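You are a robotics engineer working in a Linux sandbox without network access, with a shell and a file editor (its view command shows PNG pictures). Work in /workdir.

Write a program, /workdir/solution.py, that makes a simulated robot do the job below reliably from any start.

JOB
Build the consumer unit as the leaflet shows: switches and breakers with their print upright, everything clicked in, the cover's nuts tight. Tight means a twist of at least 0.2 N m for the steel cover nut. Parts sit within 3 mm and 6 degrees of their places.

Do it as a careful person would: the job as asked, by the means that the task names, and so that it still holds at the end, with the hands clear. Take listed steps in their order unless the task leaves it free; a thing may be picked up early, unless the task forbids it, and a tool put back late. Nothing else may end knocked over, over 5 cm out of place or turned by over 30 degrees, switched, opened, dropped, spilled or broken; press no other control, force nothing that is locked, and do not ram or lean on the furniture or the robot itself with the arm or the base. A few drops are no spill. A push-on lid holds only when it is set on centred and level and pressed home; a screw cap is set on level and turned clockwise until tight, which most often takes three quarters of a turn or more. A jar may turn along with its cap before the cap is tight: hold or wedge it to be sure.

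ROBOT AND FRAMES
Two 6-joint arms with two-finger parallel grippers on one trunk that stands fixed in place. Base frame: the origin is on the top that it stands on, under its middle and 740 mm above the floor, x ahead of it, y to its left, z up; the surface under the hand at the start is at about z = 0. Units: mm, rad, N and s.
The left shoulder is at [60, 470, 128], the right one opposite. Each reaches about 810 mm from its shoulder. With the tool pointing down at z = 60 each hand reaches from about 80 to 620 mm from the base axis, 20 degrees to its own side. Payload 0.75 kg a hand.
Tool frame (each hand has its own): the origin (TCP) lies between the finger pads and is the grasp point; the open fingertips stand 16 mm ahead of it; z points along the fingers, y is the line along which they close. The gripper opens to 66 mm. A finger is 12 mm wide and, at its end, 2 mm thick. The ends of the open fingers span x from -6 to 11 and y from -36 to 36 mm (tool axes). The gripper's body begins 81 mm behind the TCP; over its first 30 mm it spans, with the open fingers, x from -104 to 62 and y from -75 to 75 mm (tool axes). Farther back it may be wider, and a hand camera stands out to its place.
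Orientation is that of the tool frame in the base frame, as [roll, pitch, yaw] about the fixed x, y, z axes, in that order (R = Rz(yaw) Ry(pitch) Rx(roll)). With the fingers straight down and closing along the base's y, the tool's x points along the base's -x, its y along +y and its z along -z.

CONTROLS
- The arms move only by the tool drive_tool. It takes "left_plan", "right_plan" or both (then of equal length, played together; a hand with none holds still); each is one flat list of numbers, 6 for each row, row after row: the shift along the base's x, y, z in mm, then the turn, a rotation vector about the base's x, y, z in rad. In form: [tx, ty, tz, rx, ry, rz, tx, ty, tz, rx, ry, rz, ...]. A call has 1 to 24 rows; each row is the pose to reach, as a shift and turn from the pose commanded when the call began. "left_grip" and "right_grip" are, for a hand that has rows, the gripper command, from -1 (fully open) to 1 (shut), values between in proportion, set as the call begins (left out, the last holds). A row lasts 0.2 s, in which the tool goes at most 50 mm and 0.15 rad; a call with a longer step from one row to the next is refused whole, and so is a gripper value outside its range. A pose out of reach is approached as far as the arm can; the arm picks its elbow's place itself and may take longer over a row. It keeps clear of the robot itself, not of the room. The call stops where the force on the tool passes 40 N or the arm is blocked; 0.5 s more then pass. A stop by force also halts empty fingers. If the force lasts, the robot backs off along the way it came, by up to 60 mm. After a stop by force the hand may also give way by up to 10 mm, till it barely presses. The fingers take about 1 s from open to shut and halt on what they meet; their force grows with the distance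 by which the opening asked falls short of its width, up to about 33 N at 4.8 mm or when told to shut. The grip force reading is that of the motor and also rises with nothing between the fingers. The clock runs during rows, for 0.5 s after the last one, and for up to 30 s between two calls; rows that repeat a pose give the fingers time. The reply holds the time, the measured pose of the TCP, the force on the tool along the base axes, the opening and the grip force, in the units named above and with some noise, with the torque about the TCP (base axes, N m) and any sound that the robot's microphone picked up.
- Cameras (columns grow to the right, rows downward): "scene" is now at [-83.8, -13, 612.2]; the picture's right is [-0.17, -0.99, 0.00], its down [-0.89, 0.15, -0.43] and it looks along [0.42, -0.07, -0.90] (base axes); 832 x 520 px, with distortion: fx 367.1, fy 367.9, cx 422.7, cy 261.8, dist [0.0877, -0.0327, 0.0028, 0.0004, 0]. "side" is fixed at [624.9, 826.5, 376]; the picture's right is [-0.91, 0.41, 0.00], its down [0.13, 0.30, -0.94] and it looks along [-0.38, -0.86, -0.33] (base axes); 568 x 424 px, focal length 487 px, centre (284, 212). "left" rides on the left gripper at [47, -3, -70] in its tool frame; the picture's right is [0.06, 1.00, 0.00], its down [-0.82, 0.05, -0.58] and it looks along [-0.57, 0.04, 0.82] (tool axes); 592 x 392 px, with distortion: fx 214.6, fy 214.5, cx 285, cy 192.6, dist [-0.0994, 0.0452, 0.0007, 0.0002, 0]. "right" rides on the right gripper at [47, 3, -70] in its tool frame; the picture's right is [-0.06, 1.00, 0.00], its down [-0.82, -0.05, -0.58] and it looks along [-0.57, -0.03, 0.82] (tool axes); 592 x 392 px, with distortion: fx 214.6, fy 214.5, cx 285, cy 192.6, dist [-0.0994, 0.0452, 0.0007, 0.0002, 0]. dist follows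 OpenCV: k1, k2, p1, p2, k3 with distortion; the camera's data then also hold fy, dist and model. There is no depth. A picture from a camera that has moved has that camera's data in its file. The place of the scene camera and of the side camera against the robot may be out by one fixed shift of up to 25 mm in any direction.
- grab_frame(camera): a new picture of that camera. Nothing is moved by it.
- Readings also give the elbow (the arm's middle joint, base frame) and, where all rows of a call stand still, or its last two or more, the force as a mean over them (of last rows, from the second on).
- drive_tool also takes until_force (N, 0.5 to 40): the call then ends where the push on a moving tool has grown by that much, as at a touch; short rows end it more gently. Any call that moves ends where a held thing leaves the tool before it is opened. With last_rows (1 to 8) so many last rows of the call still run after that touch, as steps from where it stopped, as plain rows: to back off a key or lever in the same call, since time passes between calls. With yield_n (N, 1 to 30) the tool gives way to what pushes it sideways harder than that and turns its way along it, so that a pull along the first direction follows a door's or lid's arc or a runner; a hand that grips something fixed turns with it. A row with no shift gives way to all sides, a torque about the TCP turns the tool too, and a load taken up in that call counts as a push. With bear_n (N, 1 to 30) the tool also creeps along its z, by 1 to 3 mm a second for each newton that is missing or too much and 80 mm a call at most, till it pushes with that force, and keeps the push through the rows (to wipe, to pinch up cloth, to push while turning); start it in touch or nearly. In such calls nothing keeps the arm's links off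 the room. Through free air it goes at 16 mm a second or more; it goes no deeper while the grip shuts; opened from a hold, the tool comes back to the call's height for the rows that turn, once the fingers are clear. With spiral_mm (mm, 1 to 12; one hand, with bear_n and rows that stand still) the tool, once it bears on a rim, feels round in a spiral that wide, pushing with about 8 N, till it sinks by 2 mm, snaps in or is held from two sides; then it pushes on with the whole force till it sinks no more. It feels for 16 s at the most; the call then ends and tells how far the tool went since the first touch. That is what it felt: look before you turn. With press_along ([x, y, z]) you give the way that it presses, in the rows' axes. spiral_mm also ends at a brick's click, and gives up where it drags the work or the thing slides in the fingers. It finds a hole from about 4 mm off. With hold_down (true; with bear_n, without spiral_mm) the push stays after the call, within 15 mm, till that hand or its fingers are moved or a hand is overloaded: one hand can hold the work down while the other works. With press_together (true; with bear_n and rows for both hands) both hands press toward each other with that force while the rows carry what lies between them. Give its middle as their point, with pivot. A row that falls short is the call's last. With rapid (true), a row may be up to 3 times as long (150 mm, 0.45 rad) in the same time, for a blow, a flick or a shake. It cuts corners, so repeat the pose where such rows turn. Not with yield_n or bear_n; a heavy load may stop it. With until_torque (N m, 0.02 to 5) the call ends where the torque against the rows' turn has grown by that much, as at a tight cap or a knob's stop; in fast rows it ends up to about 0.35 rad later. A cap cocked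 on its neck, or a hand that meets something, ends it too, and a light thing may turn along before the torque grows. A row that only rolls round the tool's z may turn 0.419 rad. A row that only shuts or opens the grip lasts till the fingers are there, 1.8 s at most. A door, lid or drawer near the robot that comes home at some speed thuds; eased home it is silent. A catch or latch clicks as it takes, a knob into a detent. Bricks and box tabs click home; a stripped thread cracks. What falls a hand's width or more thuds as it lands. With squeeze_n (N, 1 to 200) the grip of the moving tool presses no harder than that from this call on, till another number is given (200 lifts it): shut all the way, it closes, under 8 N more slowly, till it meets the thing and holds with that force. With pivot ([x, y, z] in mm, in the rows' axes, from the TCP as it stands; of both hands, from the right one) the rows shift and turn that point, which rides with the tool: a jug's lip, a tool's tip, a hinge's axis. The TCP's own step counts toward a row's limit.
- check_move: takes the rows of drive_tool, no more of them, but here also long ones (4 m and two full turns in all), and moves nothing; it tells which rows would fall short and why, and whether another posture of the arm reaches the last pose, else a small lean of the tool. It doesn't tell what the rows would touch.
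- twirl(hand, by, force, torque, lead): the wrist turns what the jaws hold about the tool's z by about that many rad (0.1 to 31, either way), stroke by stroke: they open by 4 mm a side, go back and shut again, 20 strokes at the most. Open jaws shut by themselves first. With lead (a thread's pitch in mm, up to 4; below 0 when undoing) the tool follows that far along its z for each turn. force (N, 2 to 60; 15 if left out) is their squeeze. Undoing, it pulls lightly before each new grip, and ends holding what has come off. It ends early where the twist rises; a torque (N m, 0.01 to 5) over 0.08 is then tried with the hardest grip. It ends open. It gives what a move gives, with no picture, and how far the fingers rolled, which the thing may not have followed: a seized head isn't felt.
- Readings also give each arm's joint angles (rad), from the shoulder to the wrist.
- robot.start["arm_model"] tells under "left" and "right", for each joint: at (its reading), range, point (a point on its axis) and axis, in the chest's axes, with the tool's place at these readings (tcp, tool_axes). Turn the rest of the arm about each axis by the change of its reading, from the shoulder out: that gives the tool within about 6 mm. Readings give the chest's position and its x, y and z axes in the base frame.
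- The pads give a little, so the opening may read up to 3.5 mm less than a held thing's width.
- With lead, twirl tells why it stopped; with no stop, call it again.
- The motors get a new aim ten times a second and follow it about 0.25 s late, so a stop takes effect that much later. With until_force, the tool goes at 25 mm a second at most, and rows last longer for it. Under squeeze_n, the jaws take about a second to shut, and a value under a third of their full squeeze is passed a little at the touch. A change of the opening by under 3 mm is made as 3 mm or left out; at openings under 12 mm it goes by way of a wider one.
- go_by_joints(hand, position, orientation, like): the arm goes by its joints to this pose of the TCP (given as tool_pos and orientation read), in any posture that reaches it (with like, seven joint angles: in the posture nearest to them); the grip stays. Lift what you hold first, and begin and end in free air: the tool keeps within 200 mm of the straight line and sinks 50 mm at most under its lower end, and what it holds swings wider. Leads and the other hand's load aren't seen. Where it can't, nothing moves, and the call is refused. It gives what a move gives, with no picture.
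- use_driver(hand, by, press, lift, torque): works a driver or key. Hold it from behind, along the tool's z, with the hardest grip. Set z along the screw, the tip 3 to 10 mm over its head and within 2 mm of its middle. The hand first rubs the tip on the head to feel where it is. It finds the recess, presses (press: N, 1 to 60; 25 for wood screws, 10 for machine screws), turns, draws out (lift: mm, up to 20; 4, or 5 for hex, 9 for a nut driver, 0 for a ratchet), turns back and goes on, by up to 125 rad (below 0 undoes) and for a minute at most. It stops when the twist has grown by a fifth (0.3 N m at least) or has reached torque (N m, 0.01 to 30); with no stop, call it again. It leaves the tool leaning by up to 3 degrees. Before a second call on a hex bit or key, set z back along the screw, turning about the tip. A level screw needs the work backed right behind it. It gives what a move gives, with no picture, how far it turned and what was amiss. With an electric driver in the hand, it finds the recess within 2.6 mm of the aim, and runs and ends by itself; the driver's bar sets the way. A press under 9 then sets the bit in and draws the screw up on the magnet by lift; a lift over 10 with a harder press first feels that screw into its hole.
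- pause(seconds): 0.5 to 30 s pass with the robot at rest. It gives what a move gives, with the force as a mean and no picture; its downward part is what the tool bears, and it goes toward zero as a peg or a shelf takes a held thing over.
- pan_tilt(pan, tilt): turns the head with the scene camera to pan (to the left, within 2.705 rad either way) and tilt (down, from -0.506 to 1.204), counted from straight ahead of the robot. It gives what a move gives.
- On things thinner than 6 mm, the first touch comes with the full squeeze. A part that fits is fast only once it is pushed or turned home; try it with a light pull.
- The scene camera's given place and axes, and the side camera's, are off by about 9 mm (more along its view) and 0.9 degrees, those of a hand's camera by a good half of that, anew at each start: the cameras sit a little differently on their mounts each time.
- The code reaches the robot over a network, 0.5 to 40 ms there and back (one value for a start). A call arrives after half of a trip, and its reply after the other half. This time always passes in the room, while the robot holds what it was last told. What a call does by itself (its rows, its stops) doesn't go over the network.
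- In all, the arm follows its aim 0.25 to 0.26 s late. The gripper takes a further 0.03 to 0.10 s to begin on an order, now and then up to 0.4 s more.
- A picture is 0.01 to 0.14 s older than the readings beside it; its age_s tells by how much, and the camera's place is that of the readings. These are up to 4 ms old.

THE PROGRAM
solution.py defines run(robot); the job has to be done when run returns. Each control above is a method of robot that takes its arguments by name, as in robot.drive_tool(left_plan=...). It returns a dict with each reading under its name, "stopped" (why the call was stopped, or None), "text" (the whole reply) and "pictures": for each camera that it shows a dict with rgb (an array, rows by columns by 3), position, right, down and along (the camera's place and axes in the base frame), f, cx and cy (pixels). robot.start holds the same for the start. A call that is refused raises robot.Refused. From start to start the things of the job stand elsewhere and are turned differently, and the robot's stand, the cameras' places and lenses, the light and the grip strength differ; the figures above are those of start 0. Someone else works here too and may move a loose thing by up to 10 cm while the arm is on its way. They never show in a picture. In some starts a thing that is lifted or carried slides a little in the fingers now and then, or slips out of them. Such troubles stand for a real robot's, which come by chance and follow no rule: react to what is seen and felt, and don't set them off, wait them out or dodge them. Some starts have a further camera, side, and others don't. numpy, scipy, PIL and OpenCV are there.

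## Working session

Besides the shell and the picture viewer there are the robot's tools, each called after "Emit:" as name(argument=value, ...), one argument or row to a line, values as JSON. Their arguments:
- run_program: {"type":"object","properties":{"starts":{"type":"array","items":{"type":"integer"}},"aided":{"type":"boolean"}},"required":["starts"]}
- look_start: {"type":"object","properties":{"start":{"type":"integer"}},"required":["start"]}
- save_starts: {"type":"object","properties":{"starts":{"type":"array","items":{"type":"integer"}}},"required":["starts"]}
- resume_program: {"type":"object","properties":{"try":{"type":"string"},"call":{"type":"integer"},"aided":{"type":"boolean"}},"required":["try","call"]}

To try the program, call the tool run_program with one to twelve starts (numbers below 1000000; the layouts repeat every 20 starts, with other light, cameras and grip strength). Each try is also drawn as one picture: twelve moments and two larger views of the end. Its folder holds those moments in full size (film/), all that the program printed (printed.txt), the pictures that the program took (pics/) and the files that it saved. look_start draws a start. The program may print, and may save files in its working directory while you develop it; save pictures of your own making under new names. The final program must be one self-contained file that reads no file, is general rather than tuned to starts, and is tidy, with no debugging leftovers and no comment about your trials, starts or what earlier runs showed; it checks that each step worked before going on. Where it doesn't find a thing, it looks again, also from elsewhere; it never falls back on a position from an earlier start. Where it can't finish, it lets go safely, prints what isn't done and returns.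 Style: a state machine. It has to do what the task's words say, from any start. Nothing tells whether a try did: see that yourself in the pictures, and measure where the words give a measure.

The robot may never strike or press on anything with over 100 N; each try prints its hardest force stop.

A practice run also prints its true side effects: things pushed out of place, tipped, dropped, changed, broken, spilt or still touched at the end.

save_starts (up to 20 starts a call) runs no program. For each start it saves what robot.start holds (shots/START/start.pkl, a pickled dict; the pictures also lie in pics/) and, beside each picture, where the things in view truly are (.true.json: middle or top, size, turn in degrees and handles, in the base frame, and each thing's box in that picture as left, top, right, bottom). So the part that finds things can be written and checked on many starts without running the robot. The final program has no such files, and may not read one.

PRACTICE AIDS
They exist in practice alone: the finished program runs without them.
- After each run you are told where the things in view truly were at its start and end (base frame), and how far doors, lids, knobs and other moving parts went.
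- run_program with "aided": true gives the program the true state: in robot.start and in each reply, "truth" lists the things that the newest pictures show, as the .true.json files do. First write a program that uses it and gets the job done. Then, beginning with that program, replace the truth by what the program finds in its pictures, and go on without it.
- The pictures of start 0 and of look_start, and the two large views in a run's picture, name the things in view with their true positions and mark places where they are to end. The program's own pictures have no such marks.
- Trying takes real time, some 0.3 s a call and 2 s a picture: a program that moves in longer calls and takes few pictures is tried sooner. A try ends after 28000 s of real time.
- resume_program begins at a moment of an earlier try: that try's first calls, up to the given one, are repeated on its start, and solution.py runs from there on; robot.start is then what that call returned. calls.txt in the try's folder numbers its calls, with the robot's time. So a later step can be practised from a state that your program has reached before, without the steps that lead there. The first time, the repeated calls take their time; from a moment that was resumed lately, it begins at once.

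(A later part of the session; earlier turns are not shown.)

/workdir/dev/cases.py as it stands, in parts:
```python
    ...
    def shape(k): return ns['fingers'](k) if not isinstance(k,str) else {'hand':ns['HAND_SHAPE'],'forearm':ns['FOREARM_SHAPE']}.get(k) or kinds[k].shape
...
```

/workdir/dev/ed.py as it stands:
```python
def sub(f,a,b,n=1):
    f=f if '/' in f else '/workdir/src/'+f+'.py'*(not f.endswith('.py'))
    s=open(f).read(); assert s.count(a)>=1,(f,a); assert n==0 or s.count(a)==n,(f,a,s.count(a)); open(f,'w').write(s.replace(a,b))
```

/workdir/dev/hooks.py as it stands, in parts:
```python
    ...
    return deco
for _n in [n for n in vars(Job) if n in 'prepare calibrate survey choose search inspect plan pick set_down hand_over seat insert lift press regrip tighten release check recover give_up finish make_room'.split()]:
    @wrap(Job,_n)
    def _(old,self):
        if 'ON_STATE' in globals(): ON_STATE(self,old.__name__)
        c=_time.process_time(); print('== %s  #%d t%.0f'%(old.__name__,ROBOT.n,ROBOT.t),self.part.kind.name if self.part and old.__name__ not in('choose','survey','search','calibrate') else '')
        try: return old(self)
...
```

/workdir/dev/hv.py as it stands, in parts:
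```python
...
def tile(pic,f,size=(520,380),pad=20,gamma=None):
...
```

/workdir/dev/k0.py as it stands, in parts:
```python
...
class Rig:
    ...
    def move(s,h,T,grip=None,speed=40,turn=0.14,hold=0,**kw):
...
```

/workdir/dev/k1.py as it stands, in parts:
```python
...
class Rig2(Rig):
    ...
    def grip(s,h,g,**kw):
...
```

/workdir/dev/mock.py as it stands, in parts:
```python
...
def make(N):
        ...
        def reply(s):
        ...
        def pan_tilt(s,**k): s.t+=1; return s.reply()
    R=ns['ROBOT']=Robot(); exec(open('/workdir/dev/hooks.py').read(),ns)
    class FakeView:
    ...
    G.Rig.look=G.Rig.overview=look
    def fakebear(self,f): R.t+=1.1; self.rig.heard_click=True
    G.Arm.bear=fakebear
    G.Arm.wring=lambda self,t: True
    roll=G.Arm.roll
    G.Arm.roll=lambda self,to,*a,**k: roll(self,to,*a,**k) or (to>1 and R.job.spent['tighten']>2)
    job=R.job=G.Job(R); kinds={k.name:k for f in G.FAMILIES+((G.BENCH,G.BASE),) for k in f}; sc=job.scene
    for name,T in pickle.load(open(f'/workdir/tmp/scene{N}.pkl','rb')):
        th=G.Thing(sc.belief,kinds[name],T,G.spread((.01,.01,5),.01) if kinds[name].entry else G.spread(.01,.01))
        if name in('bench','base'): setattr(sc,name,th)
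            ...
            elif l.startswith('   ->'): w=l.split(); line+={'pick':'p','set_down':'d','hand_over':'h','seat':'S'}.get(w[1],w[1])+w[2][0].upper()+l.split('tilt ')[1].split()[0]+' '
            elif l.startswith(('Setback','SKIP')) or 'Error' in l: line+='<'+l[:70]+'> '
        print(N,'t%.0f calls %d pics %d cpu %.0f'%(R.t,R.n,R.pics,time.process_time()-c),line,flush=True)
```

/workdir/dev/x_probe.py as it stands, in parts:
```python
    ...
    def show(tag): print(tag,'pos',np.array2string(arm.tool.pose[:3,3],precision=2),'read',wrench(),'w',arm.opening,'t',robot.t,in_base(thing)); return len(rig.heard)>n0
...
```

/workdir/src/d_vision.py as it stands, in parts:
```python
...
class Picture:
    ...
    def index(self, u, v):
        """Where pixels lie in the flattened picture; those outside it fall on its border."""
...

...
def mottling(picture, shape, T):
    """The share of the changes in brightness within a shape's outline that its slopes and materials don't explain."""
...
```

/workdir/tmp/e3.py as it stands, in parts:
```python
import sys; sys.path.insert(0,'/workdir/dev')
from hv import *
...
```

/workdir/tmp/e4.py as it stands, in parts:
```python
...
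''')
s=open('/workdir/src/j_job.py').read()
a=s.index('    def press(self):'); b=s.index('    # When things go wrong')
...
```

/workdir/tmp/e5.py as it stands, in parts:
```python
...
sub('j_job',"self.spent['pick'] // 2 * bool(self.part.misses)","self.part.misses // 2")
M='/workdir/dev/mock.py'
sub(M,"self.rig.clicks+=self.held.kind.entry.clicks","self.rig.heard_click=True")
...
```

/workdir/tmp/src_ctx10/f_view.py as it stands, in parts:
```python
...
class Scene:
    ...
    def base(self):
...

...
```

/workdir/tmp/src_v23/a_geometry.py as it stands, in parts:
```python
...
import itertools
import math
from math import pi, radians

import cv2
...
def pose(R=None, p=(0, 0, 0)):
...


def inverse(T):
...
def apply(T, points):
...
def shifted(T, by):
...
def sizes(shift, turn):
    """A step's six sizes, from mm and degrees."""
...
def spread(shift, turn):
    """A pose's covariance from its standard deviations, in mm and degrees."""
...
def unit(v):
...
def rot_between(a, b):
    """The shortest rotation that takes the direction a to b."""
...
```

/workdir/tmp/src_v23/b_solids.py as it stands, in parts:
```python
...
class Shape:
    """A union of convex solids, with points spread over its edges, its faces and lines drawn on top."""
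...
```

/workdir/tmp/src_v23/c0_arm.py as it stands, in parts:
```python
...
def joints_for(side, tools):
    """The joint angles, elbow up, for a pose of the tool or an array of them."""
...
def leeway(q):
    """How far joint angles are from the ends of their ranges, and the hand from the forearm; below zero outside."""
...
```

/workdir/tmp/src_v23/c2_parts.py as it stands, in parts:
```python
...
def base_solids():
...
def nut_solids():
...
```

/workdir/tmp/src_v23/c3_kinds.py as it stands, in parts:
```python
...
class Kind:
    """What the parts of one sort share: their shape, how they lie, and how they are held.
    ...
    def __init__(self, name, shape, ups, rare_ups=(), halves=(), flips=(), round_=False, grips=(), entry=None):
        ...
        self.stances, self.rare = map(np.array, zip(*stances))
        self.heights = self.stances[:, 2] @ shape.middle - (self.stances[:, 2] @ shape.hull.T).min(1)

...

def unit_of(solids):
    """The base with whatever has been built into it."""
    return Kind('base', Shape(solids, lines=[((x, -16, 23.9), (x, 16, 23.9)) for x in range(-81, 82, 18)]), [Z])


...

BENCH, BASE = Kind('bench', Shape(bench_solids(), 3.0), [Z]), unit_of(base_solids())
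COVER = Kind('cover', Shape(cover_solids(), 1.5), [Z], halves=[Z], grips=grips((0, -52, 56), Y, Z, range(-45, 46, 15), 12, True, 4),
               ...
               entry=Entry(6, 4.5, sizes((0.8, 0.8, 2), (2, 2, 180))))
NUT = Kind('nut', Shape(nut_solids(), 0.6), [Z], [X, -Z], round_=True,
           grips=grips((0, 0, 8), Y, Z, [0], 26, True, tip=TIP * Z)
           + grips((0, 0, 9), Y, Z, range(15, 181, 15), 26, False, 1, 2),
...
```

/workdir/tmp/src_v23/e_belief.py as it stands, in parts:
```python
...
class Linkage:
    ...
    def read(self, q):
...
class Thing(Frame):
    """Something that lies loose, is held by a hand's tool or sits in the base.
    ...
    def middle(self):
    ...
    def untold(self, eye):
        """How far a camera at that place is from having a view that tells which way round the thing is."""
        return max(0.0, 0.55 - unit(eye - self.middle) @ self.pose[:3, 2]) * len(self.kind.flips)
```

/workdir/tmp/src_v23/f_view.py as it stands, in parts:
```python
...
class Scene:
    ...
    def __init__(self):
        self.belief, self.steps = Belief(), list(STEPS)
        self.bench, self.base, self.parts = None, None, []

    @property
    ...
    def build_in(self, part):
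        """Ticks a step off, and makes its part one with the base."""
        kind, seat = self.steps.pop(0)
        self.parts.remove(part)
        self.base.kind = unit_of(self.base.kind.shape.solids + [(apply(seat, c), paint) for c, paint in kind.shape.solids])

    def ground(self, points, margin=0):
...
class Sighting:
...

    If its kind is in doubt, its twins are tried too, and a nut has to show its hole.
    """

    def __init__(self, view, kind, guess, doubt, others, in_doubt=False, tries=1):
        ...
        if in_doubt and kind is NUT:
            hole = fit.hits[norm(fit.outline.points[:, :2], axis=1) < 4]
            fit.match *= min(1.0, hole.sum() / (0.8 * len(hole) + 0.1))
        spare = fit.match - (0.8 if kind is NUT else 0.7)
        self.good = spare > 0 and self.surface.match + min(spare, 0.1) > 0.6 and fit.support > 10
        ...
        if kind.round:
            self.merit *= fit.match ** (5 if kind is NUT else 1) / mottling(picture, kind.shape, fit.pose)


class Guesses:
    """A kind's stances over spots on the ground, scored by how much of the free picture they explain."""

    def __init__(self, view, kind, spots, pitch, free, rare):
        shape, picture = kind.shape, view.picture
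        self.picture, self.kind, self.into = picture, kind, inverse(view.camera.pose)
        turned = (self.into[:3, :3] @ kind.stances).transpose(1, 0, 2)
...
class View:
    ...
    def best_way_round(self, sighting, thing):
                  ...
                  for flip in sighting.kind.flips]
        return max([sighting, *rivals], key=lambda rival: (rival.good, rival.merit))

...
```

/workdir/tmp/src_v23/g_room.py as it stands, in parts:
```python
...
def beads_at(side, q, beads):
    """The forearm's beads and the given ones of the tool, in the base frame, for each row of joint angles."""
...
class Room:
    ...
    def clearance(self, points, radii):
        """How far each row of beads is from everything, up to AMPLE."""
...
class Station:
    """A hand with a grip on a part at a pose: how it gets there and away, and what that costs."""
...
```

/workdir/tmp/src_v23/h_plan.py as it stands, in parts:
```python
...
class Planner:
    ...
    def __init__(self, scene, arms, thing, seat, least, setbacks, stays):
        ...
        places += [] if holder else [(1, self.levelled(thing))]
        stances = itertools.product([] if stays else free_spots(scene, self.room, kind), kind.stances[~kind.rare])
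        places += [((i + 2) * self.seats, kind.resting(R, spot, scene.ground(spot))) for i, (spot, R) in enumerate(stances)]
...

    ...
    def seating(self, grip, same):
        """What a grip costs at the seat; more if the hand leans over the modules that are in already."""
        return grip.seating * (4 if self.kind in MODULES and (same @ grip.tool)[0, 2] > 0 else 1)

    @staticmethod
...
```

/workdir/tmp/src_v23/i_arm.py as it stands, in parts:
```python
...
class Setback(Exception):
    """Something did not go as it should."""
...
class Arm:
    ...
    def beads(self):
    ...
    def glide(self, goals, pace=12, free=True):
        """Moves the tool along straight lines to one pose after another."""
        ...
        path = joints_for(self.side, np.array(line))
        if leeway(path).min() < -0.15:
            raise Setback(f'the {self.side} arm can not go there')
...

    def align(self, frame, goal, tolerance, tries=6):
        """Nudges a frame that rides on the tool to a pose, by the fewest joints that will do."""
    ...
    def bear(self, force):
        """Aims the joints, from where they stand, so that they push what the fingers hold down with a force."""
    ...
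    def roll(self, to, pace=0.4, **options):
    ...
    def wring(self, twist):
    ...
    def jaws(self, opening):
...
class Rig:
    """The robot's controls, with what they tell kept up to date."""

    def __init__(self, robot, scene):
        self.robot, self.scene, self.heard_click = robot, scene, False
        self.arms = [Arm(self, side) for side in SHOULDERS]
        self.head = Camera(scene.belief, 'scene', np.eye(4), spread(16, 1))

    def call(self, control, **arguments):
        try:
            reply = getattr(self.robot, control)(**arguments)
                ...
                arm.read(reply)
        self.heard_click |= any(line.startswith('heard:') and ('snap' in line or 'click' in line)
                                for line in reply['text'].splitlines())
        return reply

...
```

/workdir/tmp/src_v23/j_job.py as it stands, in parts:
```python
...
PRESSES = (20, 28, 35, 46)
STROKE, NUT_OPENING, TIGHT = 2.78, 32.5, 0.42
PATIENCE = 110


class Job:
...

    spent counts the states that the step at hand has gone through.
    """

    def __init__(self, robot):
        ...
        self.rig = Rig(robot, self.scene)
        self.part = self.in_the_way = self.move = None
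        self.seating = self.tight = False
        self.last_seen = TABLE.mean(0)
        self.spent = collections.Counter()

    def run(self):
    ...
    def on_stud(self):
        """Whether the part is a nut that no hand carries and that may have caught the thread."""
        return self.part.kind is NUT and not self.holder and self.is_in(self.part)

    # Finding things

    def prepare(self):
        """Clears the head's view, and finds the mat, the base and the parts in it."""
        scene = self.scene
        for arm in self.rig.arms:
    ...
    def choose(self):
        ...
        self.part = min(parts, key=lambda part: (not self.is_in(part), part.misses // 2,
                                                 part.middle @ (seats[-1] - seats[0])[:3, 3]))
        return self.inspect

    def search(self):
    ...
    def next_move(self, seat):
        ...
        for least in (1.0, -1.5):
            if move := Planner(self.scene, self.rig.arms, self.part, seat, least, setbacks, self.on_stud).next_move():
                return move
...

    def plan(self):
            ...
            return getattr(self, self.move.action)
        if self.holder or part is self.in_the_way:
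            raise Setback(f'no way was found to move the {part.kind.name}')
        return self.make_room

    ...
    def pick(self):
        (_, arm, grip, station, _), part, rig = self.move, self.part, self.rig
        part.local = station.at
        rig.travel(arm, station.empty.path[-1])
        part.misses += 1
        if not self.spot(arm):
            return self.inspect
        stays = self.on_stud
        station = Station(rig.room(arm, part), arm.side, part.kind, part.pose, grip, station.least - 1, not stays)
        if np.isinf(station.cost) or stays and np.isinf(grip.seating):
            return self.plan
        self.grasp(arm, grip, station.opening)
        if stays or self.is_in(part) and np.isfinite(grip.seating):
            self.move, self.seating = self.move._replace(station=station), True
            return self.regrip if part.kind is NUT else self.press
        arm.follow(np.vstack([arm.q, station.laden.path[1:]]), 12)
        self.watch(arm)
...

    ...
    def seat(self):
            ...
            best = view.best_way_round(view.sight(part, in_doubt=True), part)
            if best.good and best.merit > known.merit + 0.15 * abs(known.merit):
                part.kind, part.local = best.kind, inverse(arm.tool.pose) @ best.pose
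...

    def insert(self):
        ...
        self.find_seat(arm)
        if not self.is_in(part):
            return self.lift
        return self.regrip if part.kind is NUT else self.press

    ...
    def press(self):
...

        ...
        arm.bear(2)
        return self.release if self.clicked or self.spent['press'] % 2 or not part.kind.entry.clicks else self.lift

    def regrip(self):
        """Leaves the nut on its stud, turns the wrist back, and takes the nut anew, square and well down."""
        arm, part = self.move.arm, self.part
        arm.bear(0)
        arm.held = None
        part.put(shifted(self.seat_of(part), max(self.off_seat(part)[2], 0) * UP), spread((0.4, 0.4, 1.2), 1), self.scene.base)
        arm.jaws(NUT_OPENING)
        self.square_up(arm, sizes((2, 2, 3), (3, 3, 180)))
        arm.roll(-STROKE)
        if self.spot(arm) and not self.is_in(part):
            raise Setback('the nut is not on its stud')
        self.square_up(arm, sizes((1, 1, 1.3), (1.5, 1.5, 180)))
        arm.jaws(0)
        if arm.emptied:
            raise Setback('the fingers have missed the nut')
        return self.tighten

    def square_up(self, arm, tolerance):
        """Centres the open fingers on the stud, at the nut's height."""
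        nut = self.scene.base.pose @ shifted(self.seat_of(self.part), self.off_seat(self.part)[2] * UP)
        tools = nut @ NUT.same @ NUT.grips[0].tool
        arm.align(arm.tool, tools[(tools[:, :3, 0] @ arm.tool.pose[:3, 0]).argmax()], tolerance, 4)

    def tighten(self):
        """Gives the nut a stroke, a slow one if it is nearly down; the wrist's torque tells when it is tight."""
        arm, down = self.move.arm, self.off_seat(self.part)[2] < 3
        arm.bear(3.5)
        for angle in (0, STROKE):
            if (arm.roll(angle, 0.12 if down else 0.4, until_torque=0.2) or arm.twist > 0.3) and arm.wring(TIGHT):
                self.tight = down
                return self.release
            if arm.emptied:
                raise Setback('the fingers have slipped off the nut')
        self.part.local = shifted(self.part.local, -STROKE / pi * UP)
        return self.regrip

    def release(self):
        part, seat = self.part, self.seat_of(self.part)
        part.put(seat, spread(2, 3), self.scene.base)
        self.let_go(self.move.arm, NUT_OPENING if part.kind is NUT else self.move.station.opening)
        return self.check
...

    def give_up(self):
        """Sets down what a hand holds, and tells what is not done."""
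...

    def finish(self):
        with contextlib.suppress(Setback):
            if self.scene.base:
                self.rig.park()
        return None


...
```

```bash
cd /workdir; sed -n 1,30p src/a_geometry.py; grep -n "LOWEST\|HIGHEST" -A1 src/c0_arm.py | head -20; python3 - <<'E'
import sys; sys.path.insert(0,'/workdir/dev')
from ed import sub
# --- nut: which way up
sub('c3_kinds','''NUT = Kind('nut', Shape(nut_solids(), 0.6), [Z], [X, -Z], round_=True,
           grips=grips((0, 0, 8), Y, Z, [0], 26, True, tip=TIP * Z)''','''NUT = Kind('nut', Shape(nut_solids(), 0.6), [Z], [X, -Z], flips=[X], round_=True,
           grips=grips((0, 0, 9.5), Y, Z, [0], 26, True, tip=TIP * Z)''')
sub('e_belief','''        return max(0.0, 0.55 - unit(eye - self.middle) @ self.pose[:3, 2]) * len(self.kind.flips)''',
'''        facing = unit(eye - self.middle) @ self.pose[:3, 2]
        return max(0.0, 0.55 - (abs(facing) if self.kind is NUT else facing)) * len(self.kind.flips)''')
sub('f_view','''    If its kind is in doubt, its twins are tried too, and a nut has to show its hole.
''','''    If its kind is in doubt, its twins are tried too, and a nut has to show its hole. rank is its merit
    against the same part the other way round, for which a nut's hub, if it should show, counts most.
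''')
sub('f_view','''            hole = fit.hits[norm(fit.outline.points[:, :2], axis=1) < 4]
            fit.match *= min(1.0, hole.sum() / (0.8 * len(hole) + 0.1))
''','''            fit.match *= min(1.0, self.ring(0, 4) / 0.8)
''')
sub('f_view','''            self.merit *= fit.match ** (5 if kind is NUT else 1) / mottling(picture, kind.shape, fit.pose)
''','''            self.merit *= fit.match ** (5 if kind is NUT else 1) / mottling(picture, kind.shape, fit.pose)
        self.rank = self.merit * (5 * self.ring(6, 8) ** 2 if kind is NUT and inverse(fit.pose)[2, 3] < 0 else 1)

    def ring(self, inner, outer):
        """The share of a round part's edges between two radii that show."""
        radii = norm(self.fit.outline.points[:, :2], axis=1)
        hits = self.fit.hits[(radii > inner) & (radii < outer)]
        return hits.sum() / (len(hits) + 0.12)
''')
sub('f_view','key=lambda rival: (rival.good, rival.merit))','key=lambda rival: (rival.good, rival.rank))')
sub('j_job','best.merit > known.merit + 0.15 * abs(known.merit)','best.rank > known.rank + 0.15 * abs(known.rank)')
sub('h_plan','''kind.stances[~kind.rare])''','''kind.stable)''')
sub('c3_kinds','''        self.heights = self''','''        self.stable = self.stances[~self.rare | round_ & (np.abs(self.stances[:, 2, 2]) < 0.1)]
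        self.heights = self''')
# --- module grips that the camera can judge
sub('h_plan','''        """What a grip costs at the seat; more if the hand leans over the modules that are in already."""
        return grip.seating * (4 if self.kind in MODULES and (same @ grip.tool)[0, 2] > 0 else 1)
''','''        """What a grip costs at the seat; for a module more if it leans over the others or hides its side from the camera."""
        if self.kind not in MODULES:
            return grip.seating
        tool = same @ grip.tool
        aside = abs((tool @ self.arms[0].camera.local)[0, 3]) - self.kind.shape.high[0]
        return grip.seating * (4 if tool[0, 2] > 0 else 1) + 2 * max(0.0, 1 - aside / 27)
''')
# --- built parts, and latch sounds
sub('f_view','''        self.bench, self.base, self.parts = None, None, []
''','''        self.bench, self.base, self.parts, self.built = None, None, [], []
''')
sub('f_view','''        kind, seat = self.steps.pop(0)
        self.parts.remove(part)
        self.base.kind = unit_of(self.base.kind.shape.solids + [(apply(seat, c), paint) for c, paint in kind.shape.solids])
''','''        part.put(self.steps.pop(0)[1], spread(1, 1), self.base)
        self.parts.remove(part)
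        self.built.append(part)
        self.base.kind = unit_of(self.built)

    def reopen(self, part):
        """Makes a built-in part one of its own again, and its step the next."""
        self.steps.insert(0, (part.kind, part.local))
        self.built.remove(part)
        self.parts.append(part)
        self.base.kind = unit_of(self.built)
''')
sub('c3_kinds','''def unit_of(solids):
    """The base with whatever has been built into it."""
''','''def unit_of(parts):
    """The base with the parts that have been built into it."""
    solids = base_solids() + [(apply(part.local, corners), paint) for part in parts for corners, paint in part.kind.shape.solids]
''')
sub('c3_kinds','unit_of(base_solids())','unit_of([])')
sub('i_arm','''    """The robot's controls, with what they tell kept up to date."""

    def __init__(self, robot, scene):
        self.robot, self.scene, self.heard_click = robot, scene, False
''','''    """The robot's controls, with what they tell kept up to date.

    latches counts those that were heard to click in, less those that popped out again with the hands at popped_at.
    """

    def __init__(self, robot, scene):
        self.robot, self.scene = robot, scene
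        self.heard_click, self.latches, self.popped_at = False, 0, None
''')
sub('i_arm','''        self.heard_click |= any(line.startswith('heard:') and ('snap' in line or 'click' in line)
                                for line in reply['text'].splitlines())
''','''        for sound in re.findall('snap|click|pop', ' '.join(re.findall('(?m)^heard:.*', reply['text']))):
            self.heard_click = sound != 'pop'
            self.latches += 1 if self.heard_click else -1
            if not self.heard_click:
                self.popped_at = np.array([arm.tool.pose[:2, 3] for arm in self.arms])
''')
sub('i_arm','''        if leeway(path).min() < -0.15:''','''        if leeway(path).min() < min(-0.15, leeway(path[0]) - 0.05):''')
sub('a_geometry','import math\n','import math\nimport re\n')
E
grep -n "unit_of" src/*.py dev/*.py | cut -c1-140
```

```text
"""Builds the consumer unit that the leaflet shows.

The parts are found by fitting solid models to the edges in the pictures; the same fits calibrate
the soft arms while they work. A planner strings picks, hand-overs and set-downs together until a
hand holds a part the way it goes in, and a state machine carries that out and checks each step.
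Lengths are in mm, angles in rad, poses are 4 x 4 matrices.
"""
import collections
import contextlib
import functools
import itertools
import math
from math import pi, radians

import cv2
import numpy as np
from numpy.linalg import norm
from scipy.sparse import csr_matrix
from scipy.sparse.csgraph import dijkstra
from scipy.spatial import ConvexHull
from scipy.spatial.transform import Rotation

cv2.setNumThreads(1)


# ---------------------------------------------------------------- poses

UP = np.array([0.0, 0.0, 1.0])


9:LOWEST = np.array([-2.0, -1.6, 0.52, -2.9, 0.3, -2.92])
10:HIGHEST = np.array([2.0, 1.15, 2.95, 2.9, 2.1, 2.92])
11-
--
67:    folded = HIGHEST[4] + 0.45 * np.minimum(np.cos(q[..., 5]), 0) - q[..., 4]
68:    return np.minimum(np.minimum(q - LOWEST, HIGHEST - q).min(-1), folded)
69-
src/c3_kinds.py:93:def unit_of(parts):
src/c3_kinds.py:110:BENCH, BASE = Kind('bench', Shape(bench_solids(), 3.0), [Z]), unit_of([])
src/f_view.py:51:        self.base.kind = unit_of(self.built)
src/f_view.py:58:        self.base.kind = unit_of(self.built)
dev/hv.py:12:def unit_after(n): return unit_of(base_solids()+[(apply(seat,c),p) for k,seat in STEPS[:n] for c,p in k.shape.solids])
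```

```bash
cd /workdir; python3 - <<'E'
import sys; sys.path.insert(0,'/workdir/dev')
from ed import sub
sub('/workdir/dev/hv.py',"unit_of(base_solids()+[(apply(seat,c),p) for k,seat in STEPS[:n] for c,p in k.shape.solids])","unit_of([type('P',(),dict(kind=k,local=seat)) for k,seat in STEPS[:n]])")
J='j_job'
sub(J,'''STROKE, NUT_OPENING, TIGHT = 2.78, 32.5, 0.42
PATIENCE = 110
''','''WRIST_ANGLES = np.linspace(-2.78, 2.78, 33)
NUT_OPENING, NUT_PITCH, TIGHT = 32.5, 1.0, 0.42
PATIENCE = 130
''')
sub(J,'''    spent counts the states that the step at hand has gone through.
''','''    spent counts the states that the step at hand has gone through, and reopened the times that a
    built-in part has been pressed again.
''')
sub(J,'''        self.part = self.in_the_way = self.move = None
''','''        self.part = self.in_the_way = self.move = self.stroke = None
''')
sub(J,'''        self.spent = collections.Counter()
''','''        self.spent, self.reopened = collections.Counter(), collections.Counter()
''')
sub(J,'''        return self.part.kind is NUT and not self.holder and self.is_in(self.part)
''','''        return self.part.kind is NUT and not self.holder and self.is_in(self.part)

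    @property
    def stays(self):
        """Whether the part must not be lifted."""
        return self.on_stud or self.part in self.reopened
''')
sub(J,'''                                                 part.middle @ (seats[-1] - seats[0])[:3, 3]))
        return self.inspect
''','''                                                 part.middle @ (seats[-1] - seats[0])[:3, 3]))
        return self.plan if self.part.parent else self.inspect
''')
sub(J,'''least, setbacks, self.on_stud).next_move()''','''least, setbacks, self.stays).next_move()''')
sub(J,'''        if self.holder or part is self.in_the_way:
''','''        if self.holder or self.stays or part is self.in_the_way:
''')
sub(J,'''        part.local = station.at
        rig.travel(arm, station.empty.path[-1])
        part.misses += 1
        if not self.spot(arm):
            return self.inspect
        stays = self.on_stud
        station = Station(rig.room(arm, part), arm.side, part.kind, part.pose, grip, station.least - 1, not stays)
        if np.isinf(station.cost) or stays and np.isinf(grip.seating):
            return self.plan
        self.grasp(arm, grip, station.opening)
        if stays or self.is_in(part) and np.isfinite(grip.seating):
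            self.move, self.seating = self.move._replace(station=station), True
            return self.regrip if part.kind is NUT else self.press
''','''        part.local = part.local @ inverse(part.pose) @ station.at
        rig.travel(arm, station.empty.path[-1])
        if self.on_stud:
            return self.regrip
        part.misses += 1
        if not self.spot(arm) and not self.stays:
            return self.inspect
        station = Station(rig.room(arm, part), arm.side, part.kind, part.pose, grip, station.least - 1, not self.stays)
        if np.isinf(station.cost) or self.on_stud:
            return self.plan
        self.grasp(arm, grip, station.opening)
        if self.stays or self.is_in(part) and np.isfinite(grip.seating):
            self.move, self.seating = self.move._replace(station=station), True
            return self.regrip if part.kind is NUT else self.press
''')
sub(J,'''        if not self.is_in(part):
            return self.lift
        return self.regrip''','''        if not self.is_in(part) or part.kind in MODULES and self.off_seat(part)[2] > 1.8 + 0.5 * attempt:
            return self.lift
        return self.regrip''')
sub(J,'''        return self.release if self.clicked or self.spent['press'] % 2 or not part.kind.entry.clicks else self.lift
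''','''        return self.release if self.clicked or self.spent['press'] % 2 or not part.kind.entry.clicks else self.lift
''')
s=open('/workdir/src/j_job.py').read()
a=s.index('    def regrip(self):'); b=s.index('    def give_up(self):')
s=s[:a]+'''    def regrip(self):
        """Leaves the nut on its stud, turns the wrist back above it, and takes it anew, square and well down."""
        arm, part, base = self.move.arm, self.part, self.scene.base
        arm.bear(0)
        arm.held, arm.grip = None, NUT.grips[0]
        part.put(shifted(self.seat_of(part), max(self.off_seat(part)[2], 0) * UP), spread((0.4, 0.4, 1.2), 1), base)
        arm.jaws(NUT_OPENING)
        self.stroke = self.free_stroke(arm)
        arm.glide([self.round_nut(arm, 12)])
        arm.roll(self.stroke[0])
        if self.spot(arm) and not self.is_in(part):
            raise Setback('the nut is not on its stud')
        arm.align(arm.tool, self.round_nut(arm, 12), sizes((1.8, 1.8, 9), (3, 3, 180)), 2)
        arm.glide([self.round_nut(arm, 0)])
        arm.align(arm.tool, self.round_nut(arm, 0), sizes((1, 1, 1.1), (1.5, 1.5, 180)), 4)
        arm.jaws(0)
        if not arm.emptied:
            return self.tighten
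        if self.off_seat(part)[2] > 1.5:
            part.local = self.seat_of(part)
        else:
            part.put(part.pose, spread(3, 3))
        raise Setback('the fingers have missed the nut')

    def round_nut(self, arm, above):
        """The tool's pose, turned as it is but square to the stud, with the fingers round the nut or that far above."""
        seat, tool = self.scene.base.pose @ self.seat_of(self.part), arm.tool.pose
        height = self.off_seat(self.part)[2] + arm.grip.tool[2, 3] + above
        return pose(rot_between(tool[:3, 2], -seat[:3, 2]) @ tool[:3, :3], apply(seat, height * UP))

    def free_stroke(self, arm):
        """The wrist's first and last angle at which the fingers can open round the nut and keep off the switches."""
        path = np.tile(joints_for(arm.side, self.round_nut(arm, 0)), (len(WRIST_ANGLES), 1))
        path[:, 5] = WRIST_ANGLES
        gaps = self.rig.room(arm, self.part).clearance(*beads_at(arm.side, path, arm.beads()))
        return WRIST_ANGLES[gaps > min(3.5, np.median(gaps) - 0.1)][[0, -1]]

    def tighten(self):
        """Gives the nut a stroke, a slow one if it is nearly down; the wrist's torque tells when it is tight.

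        A nut that goes round and round is taken to be upside down, and lifted off.
        """
        arm, part, down = self.move.arm, self.part, self.off_seat(self.part)[2] < 3
        arm.bear(3.5)
        for angle in (self.stroke.mean(), self.stroke[1]):
            if (arm.roll(angle, 0.12 if down else 0.4, until_torque=0.2) or arm.twist > 0.3) and arm.wring(TIGHT):
                self.tight = down
                return self.release
            if arm.emptied:
                raise Setback('the fingers have slipped off the nut')
        part.local = shifted(part.local, -NUT_PITCH * np.ptp(self.stroke) / (2 * pi) * UP)
        if self.spent['tighten'] % 18:
            return self.regrip
        part.put(inverse(arm.tool.pose) @ part.pose @ NUT.flips[0], spread(1.5, 2), arm.tool)
        arm.held, arm.grip = part, Grip(inverse(part.local), arm.grip.width, np.inf)
        raise Setback('the nut does not catch the thread')

    def release(self):
        part, seat = self.part, self.seat_of(self.part)
        part.put(seat, spread(2, 3), self.scene.base)
        self.let_go(self.move.arm, NUT_OPENING - 2.5 if part.kind is NUT else self.move.station.opening)
        return self.check

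    def check(self):
        """Makes sure that the part has clicked in or is screwed down or, unless it should click, is seen in its seat."""
        part = self.part
        seen = self.spot(self.move.arm) and (np.abs(self.off_seat(part)) < sizes((3, 3, 3.5), 6)).all()
        if not (self.clicked or self.tight or part in self.reopened or seen and not part.kind.entry.clicks):
            raise Setback(f'the {part.kind.name} is not home')
        return self.tick_off

    def tick_off(self):
        """Ends a step. While a latch that has popped is still undone, the parts near where it was heard are pressed again."""
        scene, rig = self.scene, self.rig
        scene.build_in(self.part)
        self.spent.clear()
        self.part, self.seating, self.tight, rig.heard_click = None, False, False, False
        for part in scene.parts:
            part.vantages.clear()
        latched = [part for part in scene.built if part.kind.entry.clicks]
        if rig.latches < len(latched) and self.reopened.total() < 6:
            self.part = min(latched, key=lambda part: 25 * self.reopened[part] + norm(rig.popped_at - part.middle[:2], axis=1).min())
            self.reopened[self.part] += 1
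            scene.reopen(self.part)
            return self.plan
        return self.survey if scene.steps else self.finish

    # When things go wrong, and at the end

    def recover(self):
        """Gets the hands clear, so that the step can be taken up again from what is seen."""
        if not self.scene.base:
            return self.prepare
        done = self.clicked or self.tight or self.part in self.reopened
        if done and self.holder:
            return self.release
        if self.part and self.part.parent is self.scene.base and not self.stays:
            self.part.put(self.part.pose, spread(3, 3))
        if arm := self.holder:
            arm.jaws(0)
            if arm.emptied:
                arm.held = None
                self.lose(self.part)
        for arm in sorted(self.rig.arms, key=lambda arm: bool(arm.held)):
            self.rig.withdraw(arm)
        self.seating = False
        return self.tick_off if done else self.survey

'''+s[b:]
s=s.replace('''    def finish(self):
        with contextlib''','''    def finish(self):
        if self.rig.latches < sum(part.kind.entry.clicks for part in self.scene.built):
            print('Not done: a part has come out of its latch')
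        with contextlib''')
open('/workdir/src/j_job.py','w').write(s)
sub('/workdir/dev/hooks.py',"release check recover","release check tick_off recover")
sub('/workdir/dev/hooks.py',"old.__name__ not in('choose',","old.__name__ not in('tick_off','choose',")
E
grep -n "STROKE\|square_up" src/*.py dev/mock.py
```

```text
(no output)
```

```bash
cd /workdir; python3 - <<'E'
import sys; sys.path.insert(0,'/workdir/dev')
from ed import sub
M='/workdir/dev/mock.py'
sub(M,"def fakebear(self,f): R.t+=1.1; self.rig.heard_click=True","""def fakebear(self,f):
        R.t+=1.1; p=R.job.part
        if p.kind.entry.clicks and not self.rig.heard_click and f>10 and (p not in R.job.reopened or R.job.reopened.total()>1): R.heard='heard: snap'; self.jaws(0)
        if p.kind is G.NUT and 'POP' in os.environ and not R.job.reopened and self.rig.latches==13: R.heard='heard: pop'""")
sub(M,"(to>1 and R.job.spent['tighten']>2)","(to>.5 and R.job.spent['tighten']>2)")
sub(M,"        th=G.Thing(sc.belief","        if name=='nut' and 'FLIP' in os.environ: T=T@G.NUT.flips[0]\n        th=G.Thing(sc.belief")
sub(M,"            elif l.startswith(('Setback'","            elif l.startswith('== plan') and 'reopen' in l: line+=' REOPEN '\n            elif l.startswith(('Setback'")
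E
(FLIP=1 POP=1 timeout 500 python3 dev/mock.py 0 1 3 > tmp/m1.txt 2>&1 &); timeout 500 python3 dev/mock.py 5 6 7; sleep 20; cat tmp/m1.txt
```

```text
5 t1215 calls 570 pics 266 cpu 46  | grom pL1 SL0  | grom pL20 dL20 pR0 SR0  | busb pR15 SR15  | eart pL14 hL43 SR0  | neut pR9 hR43 SL15  | main pL1 dL0 pL45 dL44 pR15 SR15  | trip pL0 dL0 pR15 SR15  | yell pL0 dL0 pR15 SR15  | yell pR31 SR31  | blue pL15 dL15 pR15 SR16  | blue pL15 dL16 pR0 SR1  | gree pL15 dL15 pR0 SR0  | gree pL15 dL15 pR0 SR0  | blan pR0 dR0 pR45 dR45 pR0 SR0  | cove pR0 SR1  | nut pR0 dR0 pL0 SL0  | nut pR2 SR0 
6 t1222 calls 571 pics 266 cpu 50  | grom pL0 SL0  | grom pL1 dL0 pR0 SR0  | busb pR0 SR0  | eart pL1 hL43 SR0  | neut pR1 hR47 SL15  | main pR35 dR60 pR15 SR15  | trip pL34 dL44 pR15 SR15  | yell pL1 dL0 pR15 SR15  | yell pL0 dL0 pR15 SR15  | blue pL1 dL0 pR0 SR0  | blue pL0 dL0 pR0 SR0  | gree pL0 dL0 pR0 SR0  | gree pL0 dL0 pR0 SR0  | blan pR0 dR0 pR30 dR60 pR15 SR15  | cove pR0 SR0  | nut pR0 dR0 pL0 SL0  | nut pR4 SR0 
7 t1037 calls 492 pics 242 cpu 43  | grom pL2 SL1  | grom pR10 SR10  | busb pR0 SR0  | eart pL1 hL54 SR15  | neut pL1 dL0 pR30 hR36 SL0  | main pL46 dL44 pL0 SL0  | trip pL0 SL0  | yell pL15 SL15  | yell pL15 SL15  | blue pL15 SL15  | blue pL0 dL0 pR15 SR15  | gree pL0 dL0 pR15 SR15  | gree pL0 dL0 pR15 SR15  | blan pR0 dR0 pR30 dR60 pR0 SR0  | cove pR15 SR16  | nut pR0 dR0 pL0 SL0  | nut pR0 SR0 
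0 t938 calls 435 pics 225 cpu 43  | grom pL40 dL49 pL0 SL0  | grom pL0 dL0 pR0 SR0  | busb pR18 SR0  | eart pL11 hL59 SR15  | neut pL5 hL54 SR15  | main pL0 SL0  | trip pL45 dL44 pR15 SR15  | yell pL15 SL15  | yell pL15 SL15  | blue pL45 dL45 pR0 SR0  | blue pL45 dL45 pR15 SR15  | gree pL45 dL45 pR0 SR0  | gree pL45 dL46 pR15 SR15  | blan pR0 dR0 pR30 dR59 pR0 SR0  | cove pR0 SR0  | nut <Setback: no way was found to move the nut> <SKIP nut>  | nut <Setback: no way was found to move the nut> <SKIP nut> 
1 t998 calls 462 pics 232 cpu 39  | grom pL0 SL0  | grom pL30 dL31 pR0 SR0  | busb pR2 SR0  | eart pL32 hL43 SR0  | neut pL10 hL54 SR15  | main pL45 dL44 pR15 SR15  | trip pL9 dL0 pL45 dL45 pR15 SR15  | yell pL0 dL0 pR15 SR15  | yell pL0 dL0 pR15 SR15  | blue pL0 dL0 pR15 SR15  | blue pL0 dL0 pR0 SR0  | gree pL0 dL0 pR0 SR0  | gree pL0 dL0 pR0 SR0  | blan pR0 SR0  | cove pR0 SR0  | nut <Setback: no way was found to move the nut> <SKIP nut>  | nut <Setback: no way was found to move the nut> <SKIP nut> 
3 t1004 calls 458 pics 231 cpu 39  | grom pL1 SL0  | grom pL0 dL0 pR0 SR0  | busb pR2 SR0  | eart pL16 hL43 SR0  | neut pL13 hL42 SR15  | main pL33 dL45 pR15 SR15  | trip pL46 dL45 pR15 SR15  | yell pL0 dL0 pR15 SR15  | yell pL0 dL0 pR15 SR15  | blue pL1 dL0 pR0 SR0  | blue pL0 dL0 pR0 SR0  | gree pL0 dL0 pR0 SR0  | gree pL0 dL0 pR0 SR0  | blan pR45 dR46 pR0 SR0  | cove pR0 SR0  | nut <Setback: no way was found to move the nut> <SKIP nut>  | nut <Setback: no way was found to move the nut> <SKIP nut> 
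```

```bash
cd /workdir; ls; wc -l src/*.py; cat src/h_plan.py
```

```text
dev
pics
runs
shots
solution.py
src
start0
tmp
   128 src/a_geometry.py
   159 src/b_solids.py
    73 src/c0_arm.py
    69 src/c1_gripper.py
    90 src/c2_parts.py
   141 src/c3_kinds.py
   349 src/d_vision.py
   109 src/e_belief.py
   373 src/f_view.py
   143 src/g_room.py
   168 src/h_plan.py
   344 src/i_arm.py
   525 src/j_job.py
  2671 total


# ---------------------------------------------------------------- planning the grips

# Corners of the hand that come nearest to the ground, and where the hands meet to pass a part over.
HAND_CORNERS = np.vstack([corners for corners, _ in HAND_BODY])
MEETING_POINTS = np.array([(290, 0, 170), (230, 0, 200), (330, 0, 230)])
Move = collections.namedtuple('Move', 'action arm grip station taker', defaults=[None])


def strain(side, tools, floor):
    """What poses of the tool cost the arm, with no regard to things in the way; infinite if it can't take them."""
    cost = np.full(tools.shape[:-2], np.inf)
    lowest = (tools[..., 2, :3] @ HAND_CORNERS.T).min(-1) + tools[..., 2, 3]
    likely = (tools[..., 2, 2] < 0.1) & (lowest > floor)
    q = joints_for(side, tools[likely])
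    tilt, room = np.arccos(np.clip(-tools[likely][:, 2, 2], -1, 1)), leeway(q)
    cost[likely] = np.where(room > 0, 1 + 0.5 * tilt ** 2 + 5 * np.maximum(0, 1.1 - q[:, 2]) ** 2
                            + 8 * np.maximum(0, 0.25 - room) ** 2 + 2 * (tilt > 1.1) * (lowest[likely] < 70), np.inf)
    return cost


def reach_in(kind, tool):
    """How far the fingertips of a grip reach past the part's nearest edge between them."""
    points = apply(inverse(tool), kind.beads)
    return TIP[2] - points[np.abs(points[:, 0] - TIP[0]) < 16, 2].min()


def free_spots(scene, room, kind):
    """Flat and roomy spots, to the left, in the middle and to the right, where a part can be set down."""
    spots = np.mgrid[130:420:15, -360:361:15].reshape(2, -1).T
    around = turns(np.arange(12) * pi / 6, 2)[:, :2, 0] * (0.85 * kind.shape.radius + 6)
    spots = spots[np.ptp(scene.ground(spots[:, None] + around), axis=1) == 0]
    beads = np.pad(spots, ((0, 0), (0, 1)), constant_values=20)[:, None] + 0.0
    gaps = Room(lambda points: -np.inf, room.obstacles).clearance(beads, np.array([kind.shape.radius + 25]))
    spots, gaps = spots[gaps > -15], gaps[gaps > -15]
    return [spots[(norm(spots - aim, axis=1) - 2.5 * gaps).argmin()]
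            for aim in ((210, 0), (250, 190), (250, -190)) if len(spots)]


class Planner:
    """Finds the cheapest chain of picks, set-downs and hand-overs that brings a part to a seat, or to any free spot.

    Its graph joins holds (an arm with a grip) to the poses at which they can take or leave the part,
    and these to places, which gather the poses that look the same: the goal, where the part is now, and
    others. Edges are checked for collisions only once they lie on the cheapest path; least is the gap
    that they must leave. After setbacks, chance has a say in the costs, so that other ways are tried.
    A part that stays is only gripped where it is, and not lifted.
    """

    def __init__(self, scene, arms, thing, seat, least, setbacks, stays):
        self.arms, self.kind, self.room, self.stays = arms, thing.kind, Room.of(scene, thing), stays
        self.seats, self.least, self.checked = seat is not None, least, {}
        kind, holder = thing.kind, next((arm for arm in arms if arm.held is thing), None)
        self.grips = list(kind.grips) + ([holder.actual_grip()] if holder else [])
        self.spare = np.array([9] * len(kind.grips) + [3] * bool(holder))
        self.holds = list(itertools.product(arms, self.grips))
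        usable = np.array([not holder or grip is not self.grips[-1] or arm is holder for arm, grip in self.holds])
        places = [(0, scene.base.pose @ seat)] if self.seats else []
        places += [] if holder else [(1, self.levelled(thing))]
        stances = itertools.product([] if stays else free_spots(scene, self.room, kind), kind.stable)
        places += [((i + 2) * self.seats, kind.resting(R, spot, scene.ground(spot))) for i, (spot, R) in enumerate(stances)]
        self.place = np.repeat([number for number, _ in places], len(kind.same))
        self.poses = np.array([T @ same for _, T in places for same in kind.same]).reshape(-1, 4, 4)
        self.goal = len(self.holds) + len(self.poses)
        self.start = (arms.index(holder) + 1) * len(self.grips) - 1 if holder else self.goal + 1

        cost = self.strains(self.poses, scene.ground(self.poses[:, :3, 3]))
        cost[~usable] = np.inf
        if self.seats:
            cost[:, self.place == 0] += [[self.seating(grip, same) for same in kind.same] for _, grip in self.holds]
        hold, at = np.nonzero(np.isfinite(cost))
        weight = cost[hold, at]
        for i in np.flatnonzero((self.place[at] == 1) | (hold == self.start)):
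            arm, grip = self.holds[hold[i]]
            weight[i] += 0.1 * norm(joints_for(arm.side, self.poses[at[i]] @ grip.tool) - arm.q)
        edges = [(hold, len(self.holds) + at, weight)] + ([self.hand_overs(usable)] if kind in BARS else [])
        rows, columns, weights = map(np.concatenate, zip(*edges))
        weights += np.random.default_rng(setbacks).random(len(weights)) * min(setbacks, 3) * 0.6
        self.graph = csr_matrix((np.append(weights, np.full(len(self.poses), 0.01)), (
            np.append(rows, np.arange(len(self.holds), self.goal)), np.append(columns, self.goal + self.place))),
            shape=(self.goal + len(places) + 2,) * 2)

    def seating(self, grip, same):
        """What a grip costs at the seat; for a module more if it leans over the others or hides its side from the camera."""
        if self.kind not in MODULES:
            return grip.seating
        tool = same @ grip.tool
        aside = abs((tool @ self.arms[0].camera.local)[0, 3]) - self.kind.shape.high[0]
        return grip.seating * (4 if tool[0, 2] > 0 else 1) + 2 * max(0.0, 1 - aside / 27)

    @staticmethod
    def levelled(thing):
        """A thing's pose; a round one is turned about its axis till its y is level."""
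        T = thing.pose
        return T @ pose(rot_z(math.atan2(T[2, 1], T[2, 0]))) if thing.kind.round else T

    def strains(self, poses, ground):
        tools = poses @ np.array([grip.tool for grip in self.grips])[:, None]
        return np.vstack([strain(arm.side, tools, ground + self.spare[:, None]) for arm in self.arms])

    def hand_overs(self, usable):
        """The edges between holds of the two arms that can meet in the air, each at an own part of the bar."""
        self.meetings = np.array([pose(R, MEETING_POINTS[i % 3]) for i, R in enumerate(
            Rotation.random(450, np.random.default_rng(3)).as_matrix())])
        self.meeting_cost = self.strains(self.meetings, 70)
        self.meeting_cost[~usable] = np.inf
        left, right = np.split(self.meeting_cost, 2)
        along = np.array([apply(grip.tool, TIP)[0] for grip in self.grips])
        cost = np.where(np.abs(along[:, None] - along) > 20, (left[:, None] + right).min(2), np.inf)
        a, b = np.nonzero(np.isfinite(cost))
        return a, b + len(self.grips), cost[a, b] + 0.5

    def check(self, a, b):
        """The stations that an edge stands for, and what they add to its cost."""
        arm, grip = self.holds[a]
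        if b >= len(self.holds):
            at = b - len(self.holds)
            least = self.least - 2 * (self.stays or self.seats and self.place[at] == 0)
            station = Station(self.room, arm.side, self.kind, self.poses[at], grip, least, not self.stays)
            return {a: station}, station.cost
        for i in np.argsort(self.meeting_cost[a] + self.meeting_cost[b])[:3]:
            stations = {}
            for own, other in ((a, b), (b, a)):
                (arm, grip), (partner, its_grip) = self.holds[own], self.holds[other]
                posture = Posture(partner.side, joints_for(partner.side, self.meetings[i] @ its_grip.tool))
                stations[own] = Station(self.room.with_arm(posture, its_grip.width), arm.side, self.kind,
                                        self.meetings[i], grip, 4.0, lifts=False)
            if np.isfinite(cost := stations[a].cost + stations[b].cost):
                return stations, cost
        return None, np.inf

    def chain(self):
        """The nodes of the cheapest path that is free of collisions, or None."""
        for _ in range(400):
            cost, before = dijkstra(self.graph, directed=False, indices=self.goal, return_predecessors=True)
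            if cost[self.start] > 100:
                return None
            nodes = [self.start]
            while nodes[-1] != self.goal:
                nodes.append(before[nodes[-1]])
            fresh = [edge for edge in map(tuple, map(sorted, itertools.pairwise(nodes)))
                     if edge[0] < len(self.holds) and edge not in self.checked]
            if not fresh:
                return nodes
            for edge in fresh:
                self.checked[edge], extra = self.check(*edge)
                self.graph[edge] += min(extra, 1000)
                if np.isinf(extra):
                    break
            else:
                if len(self.checked) > 40:
                    return nodes
        return None

    def next_move(self):
        nodes = self.chain()
        if nodes is None:
            return None
        if self.start >= len(self.holds):
            hold, action = nodes[2], 'pick'
            return Move(action, *self.holds[hold], self.checked[hold, nodes[1]][hold])
        stations = self.checked[tuple(sorted(nodes[:2]))]
        if nodes[1] < len(self.holds):
            return Move('hand_over', *self.holds[self.start], stations[self.start],
                        Move('pick', *self.holds[nodes[1]], stations[nodes[1]]))
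        action = 'seat' if self.seats and self.place[nodes[1] - len(self.holds)] == 0 else 'set_down'
        return Move(action, *self.holds[self.start], stations[self.start])
```

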